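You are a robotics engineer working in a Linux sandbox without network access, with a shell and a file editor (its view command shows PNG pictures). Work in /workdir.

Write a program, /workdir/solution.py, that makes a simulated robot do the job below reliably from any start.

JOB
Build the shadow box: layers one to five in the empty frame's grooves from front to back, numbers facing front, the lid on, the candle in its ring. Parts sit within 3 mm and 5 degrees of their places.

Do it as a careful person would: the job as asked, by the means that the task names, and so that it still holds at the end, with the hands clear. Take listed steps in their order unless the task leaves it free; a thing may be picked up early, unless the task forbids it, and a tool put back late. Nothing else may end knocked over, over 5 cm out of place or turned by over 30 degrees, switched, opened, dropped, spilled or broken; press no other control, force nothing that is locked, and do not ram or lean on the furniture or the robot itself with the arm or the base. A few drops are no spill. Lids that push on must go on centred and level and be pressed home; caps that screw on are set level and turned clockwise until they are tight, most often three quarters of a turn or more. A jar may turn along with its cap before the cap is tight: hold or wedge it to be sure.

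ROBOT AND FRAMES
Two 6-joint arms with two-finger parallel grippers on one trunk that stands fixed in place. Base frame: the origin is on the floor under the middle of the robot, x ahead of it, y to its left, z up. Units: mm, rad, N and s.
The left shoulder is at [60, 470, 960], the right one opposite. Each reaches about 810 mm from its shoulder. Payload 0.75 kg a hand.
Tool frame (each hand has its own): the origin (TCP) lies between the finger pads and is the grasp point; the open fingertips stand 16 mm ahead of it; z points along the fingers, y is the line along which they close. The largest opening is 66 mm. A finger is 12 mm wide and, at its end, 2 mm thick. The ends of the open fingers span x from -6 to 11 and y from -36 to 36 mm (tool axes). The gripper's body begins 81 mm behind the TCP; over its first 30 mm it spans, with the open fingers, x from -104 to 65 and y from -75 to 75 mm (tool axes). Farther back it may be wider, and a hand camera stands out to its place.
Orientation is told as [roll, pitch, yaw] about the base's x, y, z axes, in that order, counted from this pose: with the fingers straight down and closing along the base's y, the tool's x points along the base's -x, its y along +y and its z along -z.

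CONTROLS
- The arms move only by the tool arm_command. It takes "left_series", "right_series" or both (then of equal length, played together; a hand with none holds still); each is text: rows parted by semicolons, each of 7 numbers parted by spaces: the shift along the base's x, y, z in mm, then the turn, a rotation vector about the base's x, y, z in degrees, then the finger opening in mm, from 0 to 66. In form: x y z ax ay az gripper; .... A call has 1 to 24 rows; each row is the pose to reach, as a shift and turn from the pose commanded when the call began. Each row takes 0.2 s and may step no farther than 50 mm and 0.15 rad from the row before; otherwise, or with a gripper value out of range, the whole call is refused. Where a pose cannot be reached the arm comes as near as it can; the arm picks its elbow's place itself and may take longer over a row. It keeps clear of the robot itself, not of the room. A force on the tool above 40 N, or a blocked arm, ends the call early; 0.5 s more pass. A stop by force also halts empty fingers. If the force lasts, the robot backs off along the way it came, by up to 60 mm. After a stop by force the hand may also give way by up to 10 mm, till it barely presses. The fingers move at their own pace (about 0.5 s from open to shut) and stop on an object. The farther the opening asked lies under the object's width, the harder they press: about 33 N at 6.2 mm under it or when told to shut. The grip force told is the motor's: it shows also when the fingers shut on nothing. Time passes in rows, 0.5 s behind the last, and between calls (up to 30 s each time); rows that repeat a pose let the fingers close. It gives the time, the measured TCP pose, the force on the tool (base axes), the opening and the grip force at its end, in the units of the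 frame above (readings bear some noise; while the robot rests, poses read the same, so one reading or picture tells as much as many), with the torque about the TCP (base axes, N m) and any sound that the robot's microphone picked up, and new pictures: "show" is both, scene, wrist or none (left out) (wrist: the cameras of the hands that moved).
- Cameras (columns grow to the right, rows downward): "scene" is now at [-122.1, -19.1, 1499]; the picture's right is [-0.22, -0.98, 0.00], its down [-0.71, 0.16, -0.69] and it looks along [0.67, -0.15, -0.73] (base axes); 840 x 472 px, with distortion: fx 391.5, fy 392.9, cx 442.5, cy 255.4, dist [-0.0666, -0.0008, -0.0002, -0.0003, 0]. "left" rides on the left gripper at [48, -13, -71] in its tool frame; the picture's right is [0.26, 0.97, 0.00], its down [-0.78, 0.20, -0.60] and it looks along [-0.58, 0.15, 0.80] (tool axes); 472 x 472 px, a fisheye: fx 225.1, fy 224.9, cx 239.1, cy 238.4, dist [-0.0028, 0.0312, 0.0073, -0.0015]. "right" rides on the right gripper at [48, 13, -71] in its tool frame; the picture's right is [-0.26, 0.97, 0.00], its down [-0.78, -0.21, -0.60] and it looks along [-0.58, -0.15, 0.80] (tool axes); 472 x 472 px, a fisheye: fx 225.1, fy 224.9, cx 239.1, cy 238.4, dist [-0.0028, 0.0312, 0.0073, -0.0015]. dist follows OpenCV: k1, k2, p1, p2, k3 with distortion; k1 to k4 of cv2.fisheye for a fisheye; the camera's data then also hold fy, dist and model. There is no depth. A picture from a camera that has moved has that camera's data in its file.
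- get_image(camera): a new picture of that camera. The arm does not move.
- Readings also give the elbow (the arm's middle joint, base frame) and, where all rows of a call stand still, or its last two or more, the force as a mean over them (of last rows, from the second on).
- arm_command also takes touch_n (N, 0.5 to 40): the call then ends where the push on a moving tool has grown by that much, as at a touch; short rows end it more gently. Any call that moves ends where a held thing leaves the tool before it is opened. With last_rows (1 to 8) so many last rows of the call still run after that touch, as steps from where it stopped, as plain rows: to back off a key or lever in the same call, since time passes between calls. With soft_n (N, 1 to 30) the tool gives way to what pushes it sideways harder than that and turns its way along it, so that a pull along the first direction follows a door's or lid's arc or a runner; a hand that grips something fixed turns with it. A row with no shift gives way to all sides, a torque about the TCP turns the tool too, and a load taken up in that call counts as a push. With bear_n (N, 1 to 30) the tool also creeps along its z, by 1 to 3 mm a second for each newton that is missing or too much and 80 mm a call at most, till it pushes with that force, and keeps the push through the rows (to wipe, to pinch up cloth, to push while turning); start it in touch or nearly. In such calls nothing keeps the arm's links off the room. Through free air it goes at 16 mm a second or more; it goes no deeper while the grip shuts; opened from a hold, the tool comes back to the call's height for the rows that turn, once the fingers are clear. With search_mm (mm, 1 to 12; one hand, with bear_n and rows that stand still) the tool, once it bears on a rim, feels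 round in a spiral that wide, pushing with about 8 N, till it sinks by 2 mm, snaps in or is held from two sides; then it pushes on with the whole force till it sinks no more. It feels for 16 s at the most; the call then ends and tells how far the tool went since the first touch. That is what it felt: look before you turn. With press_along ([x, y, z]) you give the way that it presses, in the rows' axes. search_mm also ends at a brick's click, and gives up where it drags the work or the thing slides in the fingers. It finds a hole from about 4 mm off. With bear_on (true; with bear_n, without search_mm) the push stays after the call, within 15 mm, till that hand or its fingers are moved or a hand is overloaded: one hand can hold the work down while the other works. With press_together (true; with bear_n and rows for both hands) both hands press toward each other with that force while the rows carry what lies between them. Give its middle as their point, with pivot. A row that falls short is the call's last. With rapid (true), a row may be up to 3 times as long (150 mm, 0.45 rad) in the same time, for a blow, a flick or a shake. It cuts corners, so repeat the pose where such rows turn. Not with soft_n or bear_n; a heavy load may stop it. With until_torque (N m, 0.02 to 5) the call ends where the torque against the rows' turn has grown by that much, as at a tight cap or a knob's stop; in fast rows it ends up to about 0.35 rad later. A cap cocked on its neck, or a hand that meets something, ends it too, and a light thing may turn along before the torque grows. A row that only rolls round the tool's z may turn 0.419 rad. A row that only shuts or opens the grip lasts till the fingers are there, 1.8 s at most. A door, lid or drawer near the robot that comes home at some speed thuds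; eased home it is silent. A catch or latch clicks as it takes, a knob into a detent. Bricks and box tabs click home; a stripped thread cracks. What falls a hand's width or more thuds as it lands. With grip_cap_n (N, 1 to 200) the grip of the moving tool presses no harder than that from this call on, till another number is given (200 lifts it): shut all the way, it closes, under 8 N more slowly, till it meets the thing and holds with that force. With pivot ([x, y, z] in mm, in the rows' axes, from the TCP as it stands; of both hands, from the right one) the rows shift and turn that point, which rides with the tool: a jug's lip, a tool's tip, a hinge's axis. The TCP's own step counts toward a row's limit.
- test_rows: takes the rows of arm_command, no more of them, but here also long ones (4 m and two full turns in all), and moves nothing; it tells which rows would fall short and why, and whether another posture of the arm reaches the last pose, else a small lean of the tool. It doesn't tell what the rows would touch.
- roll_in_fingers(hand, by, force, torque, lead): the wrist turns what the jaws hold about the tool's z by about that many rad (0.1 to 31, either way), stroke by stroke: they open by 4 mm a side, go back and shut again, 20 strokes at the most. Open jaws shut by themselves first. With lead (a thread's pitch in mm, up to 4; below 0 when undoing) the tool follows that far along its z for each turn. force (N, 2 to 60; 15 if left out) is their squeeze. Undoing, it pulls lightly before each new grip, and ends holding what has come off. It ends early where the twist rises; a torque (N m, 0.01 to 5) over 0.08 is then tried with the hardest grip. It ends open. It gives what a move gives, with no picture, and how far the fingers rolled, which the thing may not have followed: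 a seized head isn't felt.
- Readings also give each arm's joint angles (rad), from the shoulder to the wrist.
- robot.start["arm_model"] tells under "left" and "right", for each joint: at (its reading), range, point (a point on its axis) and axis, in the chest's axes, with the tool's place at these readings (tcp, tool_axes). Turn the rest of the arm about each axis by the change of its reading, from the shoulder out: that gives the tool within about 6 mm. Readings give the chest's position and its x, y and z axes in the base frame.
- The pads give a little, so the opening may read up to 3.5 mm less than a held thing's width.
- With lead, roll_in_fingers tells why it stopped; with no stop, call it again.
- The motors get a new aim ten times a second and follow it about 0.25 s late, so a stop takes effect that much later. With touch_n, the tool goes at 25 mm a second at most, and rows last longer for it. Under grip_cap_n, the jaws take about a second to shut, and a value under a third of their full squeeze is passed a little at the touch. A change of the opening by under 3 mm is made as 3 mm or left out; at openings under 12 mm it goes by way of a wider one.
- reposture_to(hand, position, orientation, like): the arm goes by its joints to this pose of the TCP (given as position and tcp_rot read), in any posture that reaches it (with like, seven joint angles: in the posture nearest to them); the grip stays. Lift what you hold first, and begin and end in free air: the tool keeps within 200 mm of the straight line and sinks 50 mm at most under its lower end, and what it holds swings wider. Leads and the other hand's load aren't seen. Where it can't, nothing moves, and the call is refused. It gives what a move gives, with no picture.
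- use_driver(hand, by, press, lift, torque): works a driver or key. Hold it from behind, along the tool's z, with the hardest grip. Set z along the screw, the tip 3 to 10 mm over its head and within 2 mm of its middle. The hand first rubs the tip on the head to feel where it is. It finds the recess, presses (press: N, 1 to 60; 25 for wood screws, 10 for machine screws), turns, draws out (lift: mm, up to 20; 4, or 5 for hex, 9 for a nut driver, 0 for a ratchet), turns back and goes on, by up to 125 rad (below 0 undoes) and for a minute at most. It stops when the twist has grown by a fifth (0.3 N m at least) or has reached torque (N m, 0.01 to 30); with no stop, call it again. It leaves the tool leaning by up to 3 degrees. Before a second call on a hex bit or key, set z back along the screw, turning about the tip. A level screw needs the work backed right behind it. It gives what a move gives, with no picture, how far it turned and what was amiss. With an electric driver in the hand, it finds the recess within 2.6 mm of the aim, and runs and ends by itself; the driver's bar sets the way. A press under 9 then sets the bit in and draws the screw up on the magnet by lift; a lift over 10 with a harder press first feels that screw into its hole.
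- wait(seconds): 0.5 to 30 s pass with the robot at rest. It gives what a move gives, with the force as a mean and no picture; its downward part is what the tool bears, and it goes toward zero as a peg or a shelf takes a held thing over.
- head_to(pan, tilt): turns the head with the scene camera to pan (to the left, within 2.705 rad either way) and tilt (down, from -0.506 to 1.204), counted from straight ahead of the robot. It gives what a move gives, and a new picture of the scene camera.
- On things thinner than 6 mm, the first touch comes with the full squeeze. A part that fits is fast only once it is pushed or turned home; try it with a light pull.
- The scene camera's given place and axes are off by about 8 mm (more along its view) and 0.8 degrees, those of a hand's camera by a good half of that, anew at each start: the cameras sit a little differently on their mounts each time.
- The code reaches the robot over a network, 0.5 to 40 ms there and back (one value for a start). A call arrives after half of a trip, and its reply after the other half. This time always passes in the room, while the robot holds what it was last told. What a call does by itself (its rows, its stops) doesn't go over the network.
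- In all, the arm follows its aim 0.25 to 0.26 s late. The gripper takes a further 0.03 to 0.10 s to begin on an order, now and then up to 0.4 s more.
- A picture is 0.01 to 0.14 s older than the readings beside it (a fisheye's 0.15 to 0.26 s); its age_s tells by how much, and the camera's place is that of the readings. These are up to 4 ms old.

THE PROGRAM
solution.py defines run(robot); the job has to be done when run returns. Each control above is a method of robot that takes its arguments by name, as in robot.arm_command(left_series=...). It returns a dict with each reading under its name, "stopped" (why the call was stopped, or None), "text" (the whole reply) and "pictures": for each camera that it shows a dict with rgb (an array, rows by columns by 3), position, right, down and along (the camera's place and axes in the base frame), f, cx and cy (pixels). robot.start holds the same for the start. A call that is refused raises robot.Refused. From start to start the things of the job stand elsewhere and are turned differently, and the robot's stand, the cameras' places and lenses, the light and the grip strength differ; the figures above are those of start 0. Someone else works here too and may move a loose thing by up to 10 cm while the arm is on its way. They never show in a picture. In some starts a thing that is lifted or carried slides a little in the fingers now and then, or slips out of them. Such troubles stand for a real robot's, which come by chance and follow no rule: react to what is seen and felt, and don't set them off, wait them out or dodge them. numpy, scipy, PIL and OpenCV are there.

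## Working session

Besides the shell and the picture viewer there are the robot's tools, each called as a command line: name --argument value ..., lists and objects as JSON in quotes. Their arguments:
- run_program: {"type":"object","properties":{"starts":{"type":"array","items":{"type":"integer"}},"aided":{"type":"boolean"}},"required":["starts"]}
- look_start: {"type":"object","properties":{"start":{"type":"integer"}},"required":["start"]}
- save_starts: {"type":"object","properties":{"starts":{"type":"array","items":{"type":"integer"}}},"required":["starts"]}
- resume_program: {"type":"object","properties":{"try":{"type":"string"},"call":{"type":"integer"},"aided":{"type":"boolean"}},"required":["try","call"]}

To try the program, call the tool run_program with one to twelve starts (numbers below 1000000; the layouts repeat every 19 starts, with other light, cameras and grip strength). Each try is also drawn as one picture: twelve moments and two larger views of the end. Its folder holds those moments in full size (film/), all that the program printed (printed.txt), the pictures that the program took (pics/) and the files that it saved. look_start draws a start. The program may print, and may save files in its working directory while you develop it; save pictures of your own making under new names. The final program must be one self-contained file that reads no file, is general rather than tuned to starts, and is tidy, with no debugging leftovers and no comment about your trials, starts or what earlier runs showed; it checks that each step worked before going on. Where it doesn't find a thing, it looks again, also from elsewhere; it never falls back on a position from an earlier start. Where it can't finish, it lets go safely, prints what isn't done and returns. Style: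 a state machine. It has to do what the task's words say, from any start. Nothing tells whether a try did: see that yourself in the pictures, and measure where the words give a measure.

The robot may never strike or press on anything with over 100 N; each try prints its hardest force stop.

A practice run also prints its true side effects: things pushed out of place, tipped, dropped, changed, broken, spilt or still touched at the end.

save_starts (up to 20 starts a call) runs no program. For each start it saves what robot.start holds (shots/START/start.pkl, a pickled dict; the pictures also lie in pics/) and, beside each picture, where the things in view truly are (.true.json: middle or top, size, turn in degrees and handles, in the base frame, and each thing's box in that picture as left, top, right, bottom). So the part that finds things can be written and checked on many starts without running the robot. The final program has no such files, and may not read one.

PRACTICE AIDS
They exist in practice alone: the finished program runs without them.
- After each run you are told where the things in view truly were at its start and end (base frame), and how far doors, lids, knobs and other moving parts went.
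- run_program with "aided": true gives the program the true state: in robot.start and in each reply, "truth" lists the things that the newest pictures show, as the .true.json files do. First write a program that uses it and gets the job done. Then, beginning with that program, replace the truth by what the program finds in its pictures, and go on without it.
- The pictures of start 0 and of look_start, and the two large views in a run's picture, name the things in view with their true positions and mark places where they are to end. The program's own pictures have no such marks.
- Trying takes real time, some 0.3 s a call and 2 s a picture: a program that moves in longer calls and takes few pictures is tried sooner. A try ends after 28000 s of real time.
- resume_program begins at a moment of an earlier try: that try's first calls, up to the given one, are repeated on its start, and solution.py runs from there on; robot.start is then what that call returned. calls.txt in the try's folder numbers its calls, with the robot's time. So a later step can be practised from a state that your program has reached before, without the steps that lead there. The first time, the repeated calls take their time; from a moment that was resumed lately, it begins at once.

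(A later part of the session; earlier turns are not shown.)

```bash
cd /workdir && cat src/70_job.py
```

```text
# ---------------------------------------------------------------- the job

FIRST_LOOK, LATER_LOOK = np.array([0.035] * 3 + [11.0] * 3), np.array([0.014] * 3 + [4.0] * 3)
HEAD_LOOK = np.array([0.012] * 3 + [6.0] * 3)
HEAD_POSES = ((0.0, 0.95), (0.35, 1.05), (-0.35, 0.85))
SEARCH_SPOTS = ((330, 380, 1030), (330, 120, 1030), (470, 250, 1030))  # for the left hand; mirrored for the right
TROUBLES_PER_PART = 8
# Where a part may wait for its turn, counted from just over its seat, in the frame's axes.
STAGING = ((0, 0, 0), (0, 25, 0), (0, 0, 90))
# Where a part is aimed at each try, along the frame's x and y, counted in its play.
DITHER = ((0, 0), (0, 0), (1.5, 1), (-1.5, -1), (1.5, -1), (-1.5, 1))


class Job:
    """The state machine.  Each state is a method that returns the next one."""

    def __init__(self, robot):
        self.robot, self.bench = robot, Bench()
        self.arms = {hand: Arm(robot, hand) for hand in HANDS}
        self.todo, self.tries, self.inspected = list(PARTS), 0, False
        self.plan = self.hold = self.origin = None

    def run(self):
        state = self.begin
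        while state:
            try:
                state = state()
            except (Trouble, self.robot.Refused) as trouble:
                print(f"Trouble with {title(self.part.name) if self.todo else 'the way back'}: {trouble}")
                for arm in self.arms.values():
                    arm.mishaps.append(arm.tool)
                state = self.back_off if self.troubles <= TROUBLES_PER_PART else self.give_up

    # ---- shorthands

    @property
    def part(self):
        return self.todo[0]

    @property
    def body(self):
        return self.bench.things[self.part.name]

    @property
    def worker(self):
        return self.arms[self.plan.hand]

    @property
    def watcher(self):
        return self.other(self.worker)

    @property
    def troubles(self):
        return len(self.arms["left"].mishaps)

    @property
    def pass_mark(self):
        """How well a thing has to fit a picture; less is asked where poor light keeps causing trouble."""
        return GOOD_FIT - 0.02 * self.troubles

    def other(self, arm):
        return next(one for one in self.arms.values() if one is not arm)

    def seat(self, height=0.0):
        """Where the part is aimed, at a height over its place."""
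        dither = pose([*np.multiply(DITHER[self.tries], self.part.play), height])
        return self.bench.things[self.plan.base].pose @ dither @ self.plan.seat

    def miss(self, height):
        """How far the held part's feet are from where they are aimed at a height, in the axes of its base."""
        offsets = apply(self.worker.tool @ self.hold, self.part.feet) - apply(self.seat(height), self.part.feet)
        return offsets @ self.bench.things[self.plan.base].pose[:3, :3]

    def height(self):
        return self.miss(0)[:, 2].mean()

    def lined_up(self, height, play):
        return np.all(np.abs(self.miss(height)) < (*play, 4.0))

    def down_to(self, height):
        return np.all(self.miss(height)[:, 2] < 3.5) and np.all(np.abs(self.miss(height)[:, :2]) < 4.5)

    # ---- moving

    def load_of(self, arm):
        """The body that an arm holds, if any, at its present place."""
        if self.hold is None or arm is not self.worker:
            return []
        self.body.pose = arm.tool @ self.hold
        return [self.body]

    def room_for(self, arm):
        """A function that tells how far an arm and its load are from all else at a tool pose, up to 25 mm."""
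        load = self.load_of(arm)
        obstacles = self.bench.bodies(but=load) + OFF_LIMITS + self.other(arm).bodies()
        return lambda tool: clearance(limbs(arm.hand, tool, max(arm.width, arm.opening))
                                      + [Body(one.shape, tool @ self.hold) for one in load], obstacles, 25)

    def travel(self, arm, *goals):
        """Takes an arm to the first of the goals that it has a free way to."""
        for goal in goals:
            path = Maze(arm.hand, arm.tool, goal, self.room_for(arm)).way()
            if path:
                arm.move(path, 20 if self.load_of(arm) else 30)
                self.load_of(arm)
                return
        raise Trouble(f"the {arm.hand} arm has no free way")

    def aim(self, height, run_up, play):
        """Brings the held part to a height over its seat."""
        self.worker.home_in(self.seat(height) @ inverse(self.hold), run_up, self.room_for(self.worker),
                            lambda _: self.lined_up(height, play))

    def park(self, arm):
        if np.linalg.norm(arm.tool[:3, 3] - PARKED[arm.hand][:3, 3]) > 60:
            self.travel(arm, PARKED[arm.hand])
        if not self.load_of(arm) and arm.opening < 66:
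            arm.grip(66.0)

    def park_both(self):
        for arm in sorted(self.arms.values(), key=lambda one: self.plan is not None and one is self.worker):
            self.park(arm)

    def go_and_look(self, arm, points, dislike, hiding, busy=()):
        obstacles = self.bench.bodies() + OFF_LIMITS + self.other(arm).bodies() + list(busy)
        sample = View(self.robot.start["pictures"][arm.hand])
        self.travel(arm, *lookouts(arm, sample, points, dislike, hiding, obstacles)[:4])

    def lower(self, depth, force):
        """Lowers the held part in short steps till it is at a height over its seat, or is held up."""
        arm, heights = self.worker, [self.height()]
        while heights[-1] > depth + 1.5 and arm.push < force and (len(heights) < 5 or heights[-5] > heights[-1] + 3.5):
            if heights[-1] > self.part.mouth:
                arm.move([lifted(arm.tool, -9)], 4)
            else:
                arm.move([self.seat(max(heights[-1] - 9, depth - 2.5)) @ inverse(self.hold)], 5, 0.8)
            heights.append(self.height())

    # ---- seeing

    def overviews(self):
        """Pictures of the bench, from the head and then from the free hands, each with its arm and its likely error."""
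        for pan, tilt in HEAD_POSES:
            yield View(self.robot.head_to(pan=pan, tilt=tilt)["pictures"]["scene"]), None, HEAD_LOOK
        for arm in self.arms.values():
            for x, y, z in () if self.load_of(arm) else SEARCH_SPOTS:
                self.travel(arm, pose([x, y * SIDE[arm.hand], z], TOOL_DOWN))
                yield arm.look(), arm, FIRST_LOOK
            self.park(arm)

    def locate(self, arm, name):
        """Finds from a hand's camera where that hand truly is, and where a thing and its neighbours stand."""
        bench, view = self.bench, arm.look()
        root = bench.members(name)[0]
        near = [one for one in bench.standing()
                if one == "mat" or np.linalg.norm(bench.things[one].middle - bench.things[root].middle) < 260]
        for spread in (LATER_LOOK, FIRST_LOOK, 1.6 * FIRST_LOOK)[not arm.located:]:
            fit, qualities = bench.register(view, arm.bodies(), self.other(arm).bodies(), spread, near)
            if qualities.get(root, 0) > self.pass_mark:
                arm.learn(view.pose @ inverse(arm.mount))
                bench.platform.pose = pose((arm.tool - arm.reading)[:3, 3] * [1, 1, 0])
                return view
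            fit.undo()
        raise Trouble(f"{title(root)} is not where it was")

    def watch(self):
        """Finds from both hand cameras where the frame is, the held part over it, and the part in the fingers."""
        worker, watcher, part, body = self.worker, self.watcher, self.part, self.body
        body.pose = worker.tool @ part.snug(self.hold)
        own, side, group = worker.look(), watcher.look(), self.bench.group("frame")
        holding, looking, frame = worker.bodies(), watcher.bodies(), group[:1]
        scene = self.bench.bodies() + holding + looking
        sights = [(side, frame), (own, frame), (side, [body])] + [(own, [body])] * (not part.flat)

        def attempt(widely):
            pushing = Freedom(group, pose(frame[0].middle), (0.0002, 0.0002, 0.02, 3.0, 3.0, 0.05))
            watching = Freedom([side] + looking, side.pose, LATER_LOOK / 4)
            carrying = Freedom([own, body] + holding, own.pose, LATER_LOOK)
            sliding = Freedom([body], worker.tool @ part.between_pads(self.hold),
                              (0.004, 0.05, 0.004 if part.flat else 0.03, 2.0, 0.3, 2.0))
            fit = Fit(scene, sights, [pushing, watching, sliding, carrying])
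            if widely:
                Fit(scene, sights[:1], [pushing, watching]).search(200).refine((3,))
                Fit(scene, sights[3:] or sights[2:], [sliding]).search(200)
                Fit(scene, sights[1:3], [carrying]).search()
                Fit(scene, sights[2:], [sliding]).search(200)
            return fit.refine((3, 2, 1.5, 1.5))

        fit = best_of(attempt, (False, True))
        if min(fit.quality_of([0, 1]), fit.quality_of(range(2, len(sights)))) < self.pass_mark:
            fit.undo()
            raise Trouble("it or the frame is not where it should be")
        worker.learn(own.pose @ inverse(worker.mount))
        self.hold = inverse(worker.tool) @ body.pose

    def sits(self):
        """Tells from the hand cameras whether the part that has been let go is in its place."""
        arms = [self.watcher] + [self.worker] * (not self.part.flat)
        sights, body = [(self.locate(arm, "frame"), [self.body]) for arm in arms], self.body
        scene, place = self.bench.bodies() + self.watcher.bodies() + self.worker.bodies(), body.middle
        seated = Fit(scene, sights, [Freedom([body], pose(place), (0.004, 0.004, 0.004, 0.5, 0.5, 0.5))])
        if seated.refine().undo().weakest_of(range(len(arms))) > GOOD_FIT:
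            return True
        astray = Fit(scene, sights, [Freedom([body], pose(place), (0.03, 0.03, 0.01, 3, 3, 10))]).search().refine()
        if astray.quality > 0.75 and astray.evidence > 60:
            return np.linalg.norm(body.middle - place) < 3
        astray.undo()
        if not self.part.flat:
            self.lose_sight()
        return self.part.flat  # a layer that is down in its groove may show too little of itself

    def lose_sight(self):
        """Notes that the part has to be looked for anew."""
        if self.part.flat:
            self.bench.support[self.part.name], self.inspected = "unknown", False
        else:
            self.bench.forget(self.part.name)

    # ---- states

    def begin(self):
        for arm in self.arms.values():
            self.park(arm)
            arm.calibrate()
        return self.survey

    def survey(self):
        if not self.todo:
            return None
        missing = [name for name in STANDING if name not in self.bench.support]
        for view, viewer, spread in self.overviews():
            hiding = [body for arm in self.arms.values() if arm is not viewer for body in arm.bodies()]
            missing = self.bench.update(view, viewer.bodies() if viewer else [], hiding, spread, missing)
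            if not missing:
                self.park_both()
                return self.carry if self.hold is not None else self.choose if self.inspected else self.inspect_holder
        raise Trouble(f"{title(missing[0])} is not to be seen")

    def inspect_holder(self):
        bench, holder = self.bench, self.bench.things["holder"].pose
        arm = self.arms["left" if holder[1, 3] > 0 else "right"]
        points = apply(holder, [(x, y, 109) for x in (-44, 44) for y in SLOT_PLACES])
        self.go_and_look(arm, points, lambda away: 4 * (away @ holder[:3, 0]) ** 2 + (away[:, 0] > 0), [])
        view = self.locate(arm, "holder")
        if bench.support[self.part.name] != "unknown":
            bench.face_layers(view, arm.bodies())
        elif not bench.find_layer(view, self.part.name, arm.bodies()):
            raise Trouble("it does not stand in the holder")
        self.inspected = True
        return self.choose

    def choose(self):
        part = self.part
        self.plan = plan_for(part, self.body.pose, "frame", part.seat, self.bench, self.arms)
        if self.plan is None and not part.flat:
            self.plan = relay_for(part, self.bench, self.arms)
        if self.plan is None:
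            raise Trouble("no grip reaches both places")
        self.body.pose = self.body.pose @ self.plan.turn
        self.park(self.watcher)
        return self.reach

    def reach(self):
        arm = self.worker
        self.travel(arm, lifted(self.body.pose @ self.plan.grip, 75))
        arm.calibrate()
        self.locate(arm, self.part.name)
        arm.opening = self.part.opening + 35 * self.part.flat * max(0.0, lean_of(self.body.pose) - 0.1)
        return self.grasp

    def grasp(self):
        arm, part = self.worker, self.part
        for height, play in ((part.over, (2.5, 2.5, 5.0)), (0, (1.5, 1.5, 2.0))):
            def is_there(tool, slack=1.0):
                offset = tool - lifted(self.body.pose @ self.plan.grip, height)
                return np.all(np.abs(offset[:3, 3]) < slack * np.array(play))

            for _ in range(4):
                arm.home_in(lifted(self.body.pose @ self.plan.grip, height), part.over + 22 - height, self.room_for(arm), is_there)
                self.locate(arm, part.name)
                if is_there(arm.tool, 1.4):
                    break
            else:
                raise Trouble("the hand does not get to it")
        arm.grip(0.0)
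        if arm.empty:
            arm.grip(part.opening)
            self.lose_sight()
            raise Trouble("the fingers shut on nothing")
        self.hold, self.origin = part.snug(inverse(arm.tool) @ self.body.pose), self.body.pose
        self.bench.support[part.name] = "hand"
        return self.lift

    def lift(self):
        self.worker.rise(self.part.lift)
        return self.carry

    def carry(self):
        arm, axes, self.tries = self.worker, self.bench.things["frame"].pose[:3, :3], 0
        goals = [pose(axes @ shift) @ self.seat(self.part.clear + 20) @ inverse(self.hold) for shift in STAGING]
        room = self.room_for(arm)
        costs = [rank + arm.strain(goal) - min(room(goal), 20) / 3 for rank, goal in enumerate(goals)]
        self.travel(arm, *(goals[rank] for rank in np.argsort(costs) if costs[rank] < np.inf or rank == 0))
        return self.post_watcher if self.plan.base == "frame" else self.set_aside

    def set_aside(self):
        self.aim(15, self.part.clear, (3, 3))
        self.lower(0, 5)
        return self.release

    def post_watcher(self):
        part, frame, low = self.part, self.bench.things["frame"].pose, self.seat(self.part.mouth + 5)
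        points = np.vstack([apply(low, part.feet), apply(low, (self.body.shape.low + self.body.shape.high) / 2),
                            apply(frame, part.marks)])
        hiding = limbs(self.plan.hand, low @ inverse(self.hold), part.thickness) + self.bench.bodies(but=[self.body])
        busy = [body for height in (self.plan.release, part.mouth, part.clear)
                for body in limbs(self.plan.hand, self.seat(height) @ inverse(self.hold), part.opening)]
        self.go_and_look(self.watcher, points, lambda away: part.dislike(away @ frame[:3, :3]), hiding, busy)
        self.locate(self.watcher, "frame")
        self.watch()
        return self.align

    def align(self):
        part, hover = self.part, self.part.mouth + 5
        self.aim(part.clear, 20, (2.5, 2.5))
        for _ in range(6):
            self.watch()
            if self.lined_up(hover, np.multiply(part.play, 1.4)):
                return self.insert
            self.aim(hover, part.clear + 15 - hover, part.play)
        raise Trouble("it cannot be lined up")

    def insert(self):
        part, force = self.part, 7 + self.part.firmness * self.tries
        self.lower(part.engaged, force)
        self.watch()
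        if self.down_to(part.engaged):
            self.lower(self.plan.release, force)
            if self.down_to(max(part.releases)):
                return self.release
        if self.tries + 1 == len(DITHER):
            raise Trouble("it does not go in")
        self.tries += 1
        self.worker.rise(part.clear + 10 - self.height())
        return self.align

    def release(self):
        self.worker.grip(self.part.thickness + 10.0)
        self.hold, self.tries = None, 0
        self.body.pose, self.bench.support[self.part.name] = self.seat(), self.plan.base
        self.worker.rise(60)
        return self.check

    def check(self):
        if self.plan.base != "frame":
            del self.bench.support[self.part.name]
        elif self.sits():
            del self.todo[0]
            for arm in self.arms.values():
                arm.mishaps.clear()
        else:
            raise Trouble("it does not sit in its place")
        self.park_both()
        return self.survey

    def back_off(self):
        """Draws the hands straight up out of the work and parks them, to look at the bench anew."""
        if self.hold is not None and self.worker.empty:
            if self.down_to(self.part.mouth - 5):
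                return self.release
            self.worker.grip(self.part.thickness + 10.0)
            self.hold, self.body.pose = None, self.origin
            self.lose_sight()
        for arm in self.arms.values():
            for _ in range(6):
                load, higher = self.load_of(arm), lifted(arm.tool, 25)
                gap = clearance(gripper(arm.tool, arm.width) + load, self.bench.bodies(but=load))
                if gap < 15 and arm.strain(higher) < np.inf:
                    arm.move([higher], 10)
        self.park_both()
        self.bench.upset = True
        return self.begin

    def give_up(self):
        """Sets a held part down where it came from, clears the hands and tells what is left."""
        troubles = Trouble, self.robot.Refused
        if self.hold is not None:
            arm, self.tries = self.worker, 0
            self.plan = replace(self.plan, base="mat", seat=inverse(self.bench.things["mat"].pose) @ self.origin)
            with suppress(*troubles):
                self.back_off()
                self.carry()
                self.aim(20, self.part.clear, (2, 2))
            with suppress(*troubles):
                for _ in range(60):
                    if arm.push < 5:
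                        arm.move([lifted(arm.tool, -8)], 5)
            self.hold = None
            arm.grip(self.part.thickness + 10.0)
        with suppress(*troubles):
            self.back_off()
        print("Not done:", ", ".join(title(part.name) for part in self.todo) or "parking the hands")


def run(robot):
    Job(robot).run()
```

```bash
cd /workdir && cat dev/dry.py && cat dev/hooks.py && cat dev/rec.py && cat dev/x_drop.py dev/x_cont.py && cat dev/ed.py && cat dev/sumup.py
```

```text
"""dry.py starts... : the job without vision on an ideal robot"""
from lib import *
import lib,sys,time
from t11 import truebodies
class Ideal:
    class Refused(Exception): pass
    def __init__(s,st): s.start=st; s.r=dict(st); s.rows=0
    def arm_command(s,**kw):
        for h in HANDS:
            if h+'_series' in kw:
                rows=np.array([x.split() for x in kw[h+'_series'].split(';')],float); s.rows+=len(rows); x=rows[-1]; T=readpose(s.r,h)
                T=pose(T[:3,3]+x[:3],(pose(turn=x[3:6]*DEG)@T)[:3,:3])
                s.r[h+'_position']=T[:3,3]; s.r[h+'_tcp_rot']=Rotation.from_matrix(T[:3,:3]@R0).as_euler('xyz'); s.r[h+'_contact_force']=[0,0,0]; s.r[h+'_grip_width']=max(x[6],s.held.get(h,0) if x[6]==0 else 0)
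        return {**s.r,'stopped':None}
    def head_to(s,**k): return s.start
    def get_image(s,**k): return s.start
def dry(s,move=None):
    r=Ideal(start(s)); r.held={}; j=Job(r); T=truebodies(s); out=[]
    if move: move(T)
    def update(*a):
        if not j.bench.things: j.bench.things=T; j.bench.support={k:'holder' for k in LAYERS}
        return []
    j.bench.update=update; j.bench.face_layers=lambda *a:None; j.locate=lambda *a:None; j.sits=lambda:True; j.watch=lambda:j.load_of(j.worker)
    for a in j.arms.values(): a.calibrate=lambda:None
    ch=j.choose; ca=j.post_watcher
    def choose():
        t=time.time(); n=ch(); p=j.plan; r.held={p.hand:j.part.thickness-1.5}; out.append('%s:%s%.0f/%d(%.0fs)'%(j.part.name,p.hand[0],np.arcsin(-p.grip[2,0])/DEG,p.release,time.time()-t)); return n
    def carry():
        n=ca(); e=apply(inverse(T['frame'].pose),(j.watcher.tool@j.watcher.mount)[:3,3])-apply(inverse(T['frame'].pose),j.seat(j.part.mouth)[:3,3]); out.append('[az%.0f el%.0f d%.0f]'%(np.arctan2(e[0],-e[1])/DEG,np.arcsin(unit(e)[2])/DEG,np.linalg.norm(e))); return n
    j.choose=choose; j.post_watcher=carry
    t=time.time(); j.run(); print(s,'yaw %.0f'%(yaw_of(T['frame'].pose)/DEG),'LEFT %d'%len(j.todo) if j.todo else 'ok','%.0fs'%(time.time()-t),'rows',r.rows,' '.join(out),flush=True)
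if __name__=='__main__':
    for s in map(int,sys.argv[1:]): dry(s)


# ---- dev only: prints
import time as _tm
np.set_printoptions(suppress=True, precision=1, linewidth=200)
_T0 = _tm.process_time()
import builtins as _bi
_LOG = None
def print(*a, **k):
    k.pop('flush', None)
    if _LOG is None or str(a[0]).startswith(('Trouble', 'Not done', 'REFUSED', 'END')): _bi.print(*a, **k)
    if _LOG is not None: _bi.print(*a, **k, file=_LOG, flush=True)
def _hook(cls, name, after=None, before=None):
    f = getattr(cls, name)
    def g(s, *a, **k):
        if before: before(s, *a, **k)
        r = f(s, *a, **k)
        if after: after(s, r, *a, **k)
        return r
    g.__name__ = name
    setattr(cls, name, g)
def _n(j): return len(getattr(j.robot, '_log', ())) - 1
_last = {}
_hook(Fit, 'refine', lambda s, r, *a: _last.update(fit=s))
_hook(Fit, 'redo', lambda s, r, *a: _last.update(fit=s))
_snaps = []
def _snap(j, state):
    import copy
    plain = lambda o, skip: {k: copy.deepcopy(v) for k, v in vars(o).items() if k not in skip}
    _snaps.append(dict(call=_n(j), state=state, things={k: b.pose.copy() for k, b in j.bench.things.items()}, bench=plain(j.bench, ('things', 'platform')), platform=j.bench.platform.pose,
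                       arms={h: plain(a, ('robot',)) for h, a in j.arms.items()}, todo=[p.name for p in j.todo], plan=j.plan and plain(j.plan, ()),
                       job=plain(j, ('robot', 'bench', 'arms', 'todo', 'plan', 'begin'))))
def _restore(j, s):
    j.bench.things = {k: Body(SHAPES[k], p) for k, p in s['things'].items()}; vars(j.bench).update(s['bench']); vars(j).update({k.replace('numbers_read', 'inspected'): v for k, v in s['job'].items() if k != 'troubles'})
    for h, a in j.arms.items(): vars(a).update(__import__('copy').deepcopy(s['arms'][h]))
    j.bench.platform.pose = s.get('platform', pose(((lambda a: a.tool - a.reading)(j.arms['left']))[:3, 3] * [1, 1, 0]))
    j.todo = [p for p in PARTS if p.name in s['todo']]
    if s['plan']: j.plan = Plan.__new__(Plan); vars(j.plan).update(s['plan'])
    return getattr(j, s['state'].replace('read_numbers', 'inspect_holder'))
for _s in [n for n in list(vars(Job))[list(vars(Job)).index('begin'):] if callable(vars(Job)[n])]:
    _hook(Job, _s, before=lambda j, _s=_s: _snap(j, _s) or print('[%d %.0fs] %s %s' % (_n(j), _tm.process_time() - _T0, _s, j.todo[0].name if j.todo else ''), flush=True))
_hook(Job, 'choose', lambda j, r: j.todo and j.plan and print('   plan', j.plan.hand, 'tilt %.0f' % (np.arcsin(-j.plan.grip[2, 0]) / DEG), 'release', j.plan.release))
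_hook(Arm, 'calibrate', lambda a, r: _last.pop('cal') or print('   mount', a.hand, a.mount[:3, 3], '%.2f' % _last['fit'].quality), lambda a: _last.update(cal=a.calibrated or a.opening < 66))
_hook(Bench, 'register', lambda b, r, *a: print('   reg', ' '.join('%s %.2f' % x for x in r[1].items()), 'cam', r[0].freedoms[0].taken * r[0].freedoms[0].spread / [DEG, DEG, DEG, 1, 1, 1]))
_hook(Bench, 'face_layers', lambda b, r, *a: print('   faces', [(k, round(yaw_of(b.things[k].pose) / DEG), round(b.things[k].pose[0, 2] / DEG)) for k in LAYERS]))
_cnt = [0]
_hook(Arm, '_swing', lambda a, r, *x: _cnt.__setitem__(0, _cnt[0] + 1))
_hook(Arm, 'home_in', lambda a, r, tool, *x: print('      settle x%d' % _cnt[0], a.hand, (a.tool - tool)[:3, 3], 'Fz', a.push), lambda *a: _cnt.__setitem__(0, 0))
def _ins(j, r):
    print('   inserted to', round(j.height(), 1), j.miss(0).mean(0), 'Fz', j.worker.push, r.__name__)
_hook(Job, 'insert', _ins)
def _loc(j, r, arm, name):
    if j.plan and j.hold is None and arm is j.worker and name == j.part.name:
        print('   [%d] tool-grip' % _n(j), arm.tool[:3, 3] - (j.body.pose @ j.plan.grip)[:3, 3], turn_of(inverse(j.body.pose @ j.plan.grip) @ arm.tool) / DEG)
_hook(Job, 'locate', _loc)
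def _watch(j, r, *a, **k):
    f = _last['fit']; m = (apply(j.body.pose, j.part.feet) - apply(j.seat(), j.part.feet)) @ j.bench.things['frame'].pose[:3, :3]; h = (j.hold if j.hold is not None else inverse(j.plan.grip)) @ j.plan.grip; rel = inverse(j.seat()) @ j.body.pose
    print('   [%d] watch q' % _n(j), [round(100 * f.quality_of([i])) for i in range(len(f.sights))], 'n', [round(f.count_of([i])) for i in range(len(f.sights))], 'feet', m.mean(0).round(2), 'rot', turn_of(rel) / DEG, 'hold', h[:3, 3], turn_of(h) / DEG, flush=True)
_hook(Job, 'watch', _watch)
_TN = {1: 'green scene layer', 2: 'red scene layer', 3: 'teal scene layer', 4: 'purple scene layer', 5: 'blue scene layer', 'lid': 'shadow frame lid', 'candle': 'battery candle', 'frame': 'empty shadow frame', 'holder': 'slotted layer holder'}
def _true(j, name):
    r = j.robot._log[-1][2]
    t = {x['name']: x for x in (r.get('truth') or [])} if not isinstance(r, str) else {}
    if _TN[name] not in t or _TN['frame'] not in t: return ''
    f, b = t[_TN['frame']], t[_TN[name]]; F = pose([*f['centre'][:2], 749], [0, 0, f['yaw'] * DEG]) @ pose([0, -57.5, 0])
    c = apply(inverse(F), b['centre']); mine = apply(inverse(j.bench.things['frame'].pose), j.bench.things[name].middle)
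    return 'TRUE-mine %s yaw %d tilt %d' % ((c - mine).round(1), wrap((b['yaw'] - f['yaw']) * DEG) / DEG, b['tilt'])
_hook(Job, 'watch', lambda j, r, *a, **k: (lambda s: s and print('       ', s))(_true(j, j.part.name)))

def _once(j, state):
    def first():
        del j.begin
        return state
    j.begin = first
_hook(Bench, 'find', lambda b, r, v, name, h: print('   find', name, r, r and b.things[name].middle, r and round(yaw_of(b.things[name].pose) / DEG)))
_hook(Arm, 'grip', lambda a, r, o: print('   grip', a.hand, o, '->', a.width))

_fits = []
_hook(Fit, 'refine', lambda s, r, *a: _fits.append(s) or _fits.__delitem__(slice(0, -2)))
_hook(Job, 'sits', lambda j, r: print('   sits', r, ' | '.join('ev %.0f q %.2f n %.0f %s' % (f.evidence, f.quality, f.count_of(range(len(f.sights))), (f.freedoms[0].taken * f.freedoms[0].spread)[3:]) for f in _fits if f.sights[0][1][0].shape is SHAPES[j.part.name] and len(f.sights) < 3)))
_hook(Bench, 'find_layer', lambda b, r, v, n, h: print('   find_layer', n, r, b.things[n].middle, 'lean %.0f' % (lean_of(b.things[n].pose) / DEG), '%.2f' % _last['fit'].quality))


# ---- dev only: records all calls
import pickle as _pk, time as _time, traceback as _tb
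class _Rec:
    def __init__(s, robot):
        s._r = robot; s.start = robot.start; s.Refused = robot.Refused; s._log = [('start', {}, robot.start)]
    def __getattr__(s, name):
        f = getattr(s._r, name)
        def call(**kw):
            try: r = f(**kw)
            except s.Refused as e:
                s._log.append((name, kw, str(e))); print('REFUSED', name, e); raise
            s._log.append((name, kw, r)); return r
        return call
_run = run
def run(robot):
    global _LOG
    r = _Rec(robot); _LOG = open('log.txt', 'w')
    try:
        if 'RESUME' in globals():
            d = '/workdir/runs/' + RESUME[0]; r._log = _pk.load(open(d + '/rec.pkl', 'rb'))[:RESUME[1] + 1]; r.start = r._log[0][2]
            old = _pk.load(open(d + '/snaps.pkl', 'rb')); _snaps.extend(s for s in old if s['call'] < RESUME[1])
            j = Job(r); state = _restore(j, [s for s in old if s['call'] == RESUME[1]][0])
            if 'experiment' in globals(): experiment(j)
            else: _once(j, state); j.run()
        else: _run(r)
    except Exception: print('END', ''.join(_tb.format_exc().splitlines(True)[-7:]))
    finally: print('END', len(r._log), 'calls'); _pk.dump(r._log, open('rec.pkl', 'wb')); _pk.dump(_snaps, open('snaps.pkl', 'wb'))

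# ---- experiment: let a part go at the first lift, see where it ends
def _drop_run(robot):
    j = Job(robot); rng = np.random.default_rng(int(abs(robot.start['pictures']['scene']['position'][0]) * 1000) + int(robot.start['pictures']['scene']['rgb'].sum()))
    st = j.begin
    while st.__name__ != 'choose': st = st()
    for name in ('candle', [1, 2, 3, 4, 5][rng.integers(5)]):
        j.todo = [p for p in PARTS if p.name == name]; st = j.choose
        while st.__name__ != 'lift': st = st()
        h = rng.uniform(35, 60); j.worker.rise(h); j.worker.grip(j.part.thickness + 4.0); j.hold = None
        j.body.pose = j.origin; j.bench.support.pop(name)
        j.worker.rise(80); j.park_both(); r = robot.head_to(pan=0, tilt=.95)
        _bi.print('DROP', name, round(h), [(t['centre'], t['tilt']) for t in r['truth'] if t['name'] == _TN[name]])
run = _drop_run

# ---- experiment: go on after the drop test, with the dropped layer and the candle
def _cont_run(robot):
    j = Job(robot); rng = np.random.default_rng(int(abs(robot.start['pictures']['scene']['position'][0]) * 1000) + int(robot.start['pictures']['scene']['rgb'].sum()))
    st = j.begin
    while st.__name__ != 'choose': st = st()
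    names = ('candle', [1, 2, 3, 4, 5][rng.integers(5)])
    for name in names:
        j.todo = [p for p in PARTS if p.name == name]; st = j.choose
        while st.__name__ != 'lift': st = st()
        h = rng.uniform(35, 60); j.worker.rise(h); j.worker.grip(j.part.thickness + 4.0); j.hold = None
        j.body.pose = j.origin; j.bench.support.pop(name)
        j.worker.rise(80); j.park_both(); r = robot.head_to(pan=0, tilt=.95)
        _bi.print('DROP', name, round(h), [(t['centre'], t['tilt']) for t in r['truth'] if t['name'] == _TN[name]])
        j.lose_sight()
    j.bench.upset = True
    j.todo = [p for p in PARTS if p.name in names]; j.run()
run = _cont_run
def sub(f, a, b, n=1):
    s=open(f).read(); assert s.count(a)>=1, (f,a)
    if n==1: assert s.count(a)==1, (f,a,s.count(a))
    open(f,'w').write(s.replace(a,b))
def between(f,a,b,new):
    s=open(f).read(); i=s.index(a); j=s.index(b,i) if b else len(s); open(f,'w').write(s[:i]+new+s[j:])
G,S,V,A,B,P,J=['/workdir/src/'+x+'.py' for x in ('10_geometry','20_shapes','30_vision','40_arm','50_bench','60_plan','70_job')]
H='/workdir/dev/hooks.py'
"""sumup.py NNN : end state by truth, troubles, slides, weakest fits"""
from lib import *
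import sys,re
TN={1:'green scene layer',2:'red scene layer',3:'teal scene layer',4:'purple scene layer',5:'blue scene layer','lid':'shadow frame lid','candle':'battery candle'}
for d in sorted(glob.glob(f'../runs/{sys.argv[1]}_start*'),key=lambda d:int(d.split('start')[1])):
    L=open(d+'/log.txt').read().splitlines(); R=rec(d.split('/')[-1]); notes=[]; last=None; name=''
    for l in L:
        if '] lift' in l: last=None; name=l.split()[-1]
        m=re.search(r'hold \[(.*?)\] \[(.*?)\]',l)
        if m:
            v=[float(x) for x in (m[1]+' '+m[2]).split()][:5]
            if last and max(abs(a-b) for a,b in zip(v,last))>3 or not last and max(map(abs,v))>4.5: notes.append(f'slide {name}{l.split()[0]}{v}')
            last=v
        if 'inserted' in l and 'align' in l: notes.append('retry '+name+l[11:60])
        if l.startswith('Trouble'): notes.append(l[13:70])
    seen={}; first={}
    for n,k,r in R:
        if not isinstance(r,str):
            for t in r.get('truth') or []: seen[t['name']]=t; first.setdefault(t['name'],t)
    mv=' '.join('%s %.0f'%(n.split()[-1],np.linalg.norm(np.subtract(seen[n]['centre'],first[n]['centre']))) for n in ('empty shadow frame','slotted layer holder','glued sample scene') if n in seen)
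    wq=[min(eval(m)[2:]) for m in re.findall(r'watch q (\[.*?\])','\n'.join(L))]
    push=max(max(abs(r[h+'_contact_force'][2]) for h in HANDS) for n,k,r in R if not isinstance(r,str) and 'left_contact_force' in r)
    print(d.split('start')[1],len(R),'calls moved:',mv,'minq',min(wq,default=0),'Fz',push,'|',' ; '.join(notes))
```

```bash
cd /workdir && awk 'length>120 {print FILENAME": "FNR": "length}' src/*.py; ls runs | tail -30; df -h /workdir | tail -1
```

```text
src/20_shapes.py: 62: 121
src/20_shapes.py: 79: 121
src/30_vision.py: 258: 122
src/30_vision.py: 287: 122
src/40_arm.py: 154: 122
src/60_plan.py: 75: 124
src/60_plan.py: 136: 122
src/70_job.py: 281: 131
019_start37
019_start38
019_start51
019_start53
020_start100
020_start101
020_start102
020_start103
020_start104
020_start105
020_start106
020_start107
020_start108
020_start109
020_start110
020_start111
021_start100
021_start101
021_start102
021_start103
021_start104
021_start105
021_start106
021_start107
022_start101
022_start102
022_start103
022_start105
022_start107
022_start108
/dev/vda        252G  9.1G   73G  12% /
```

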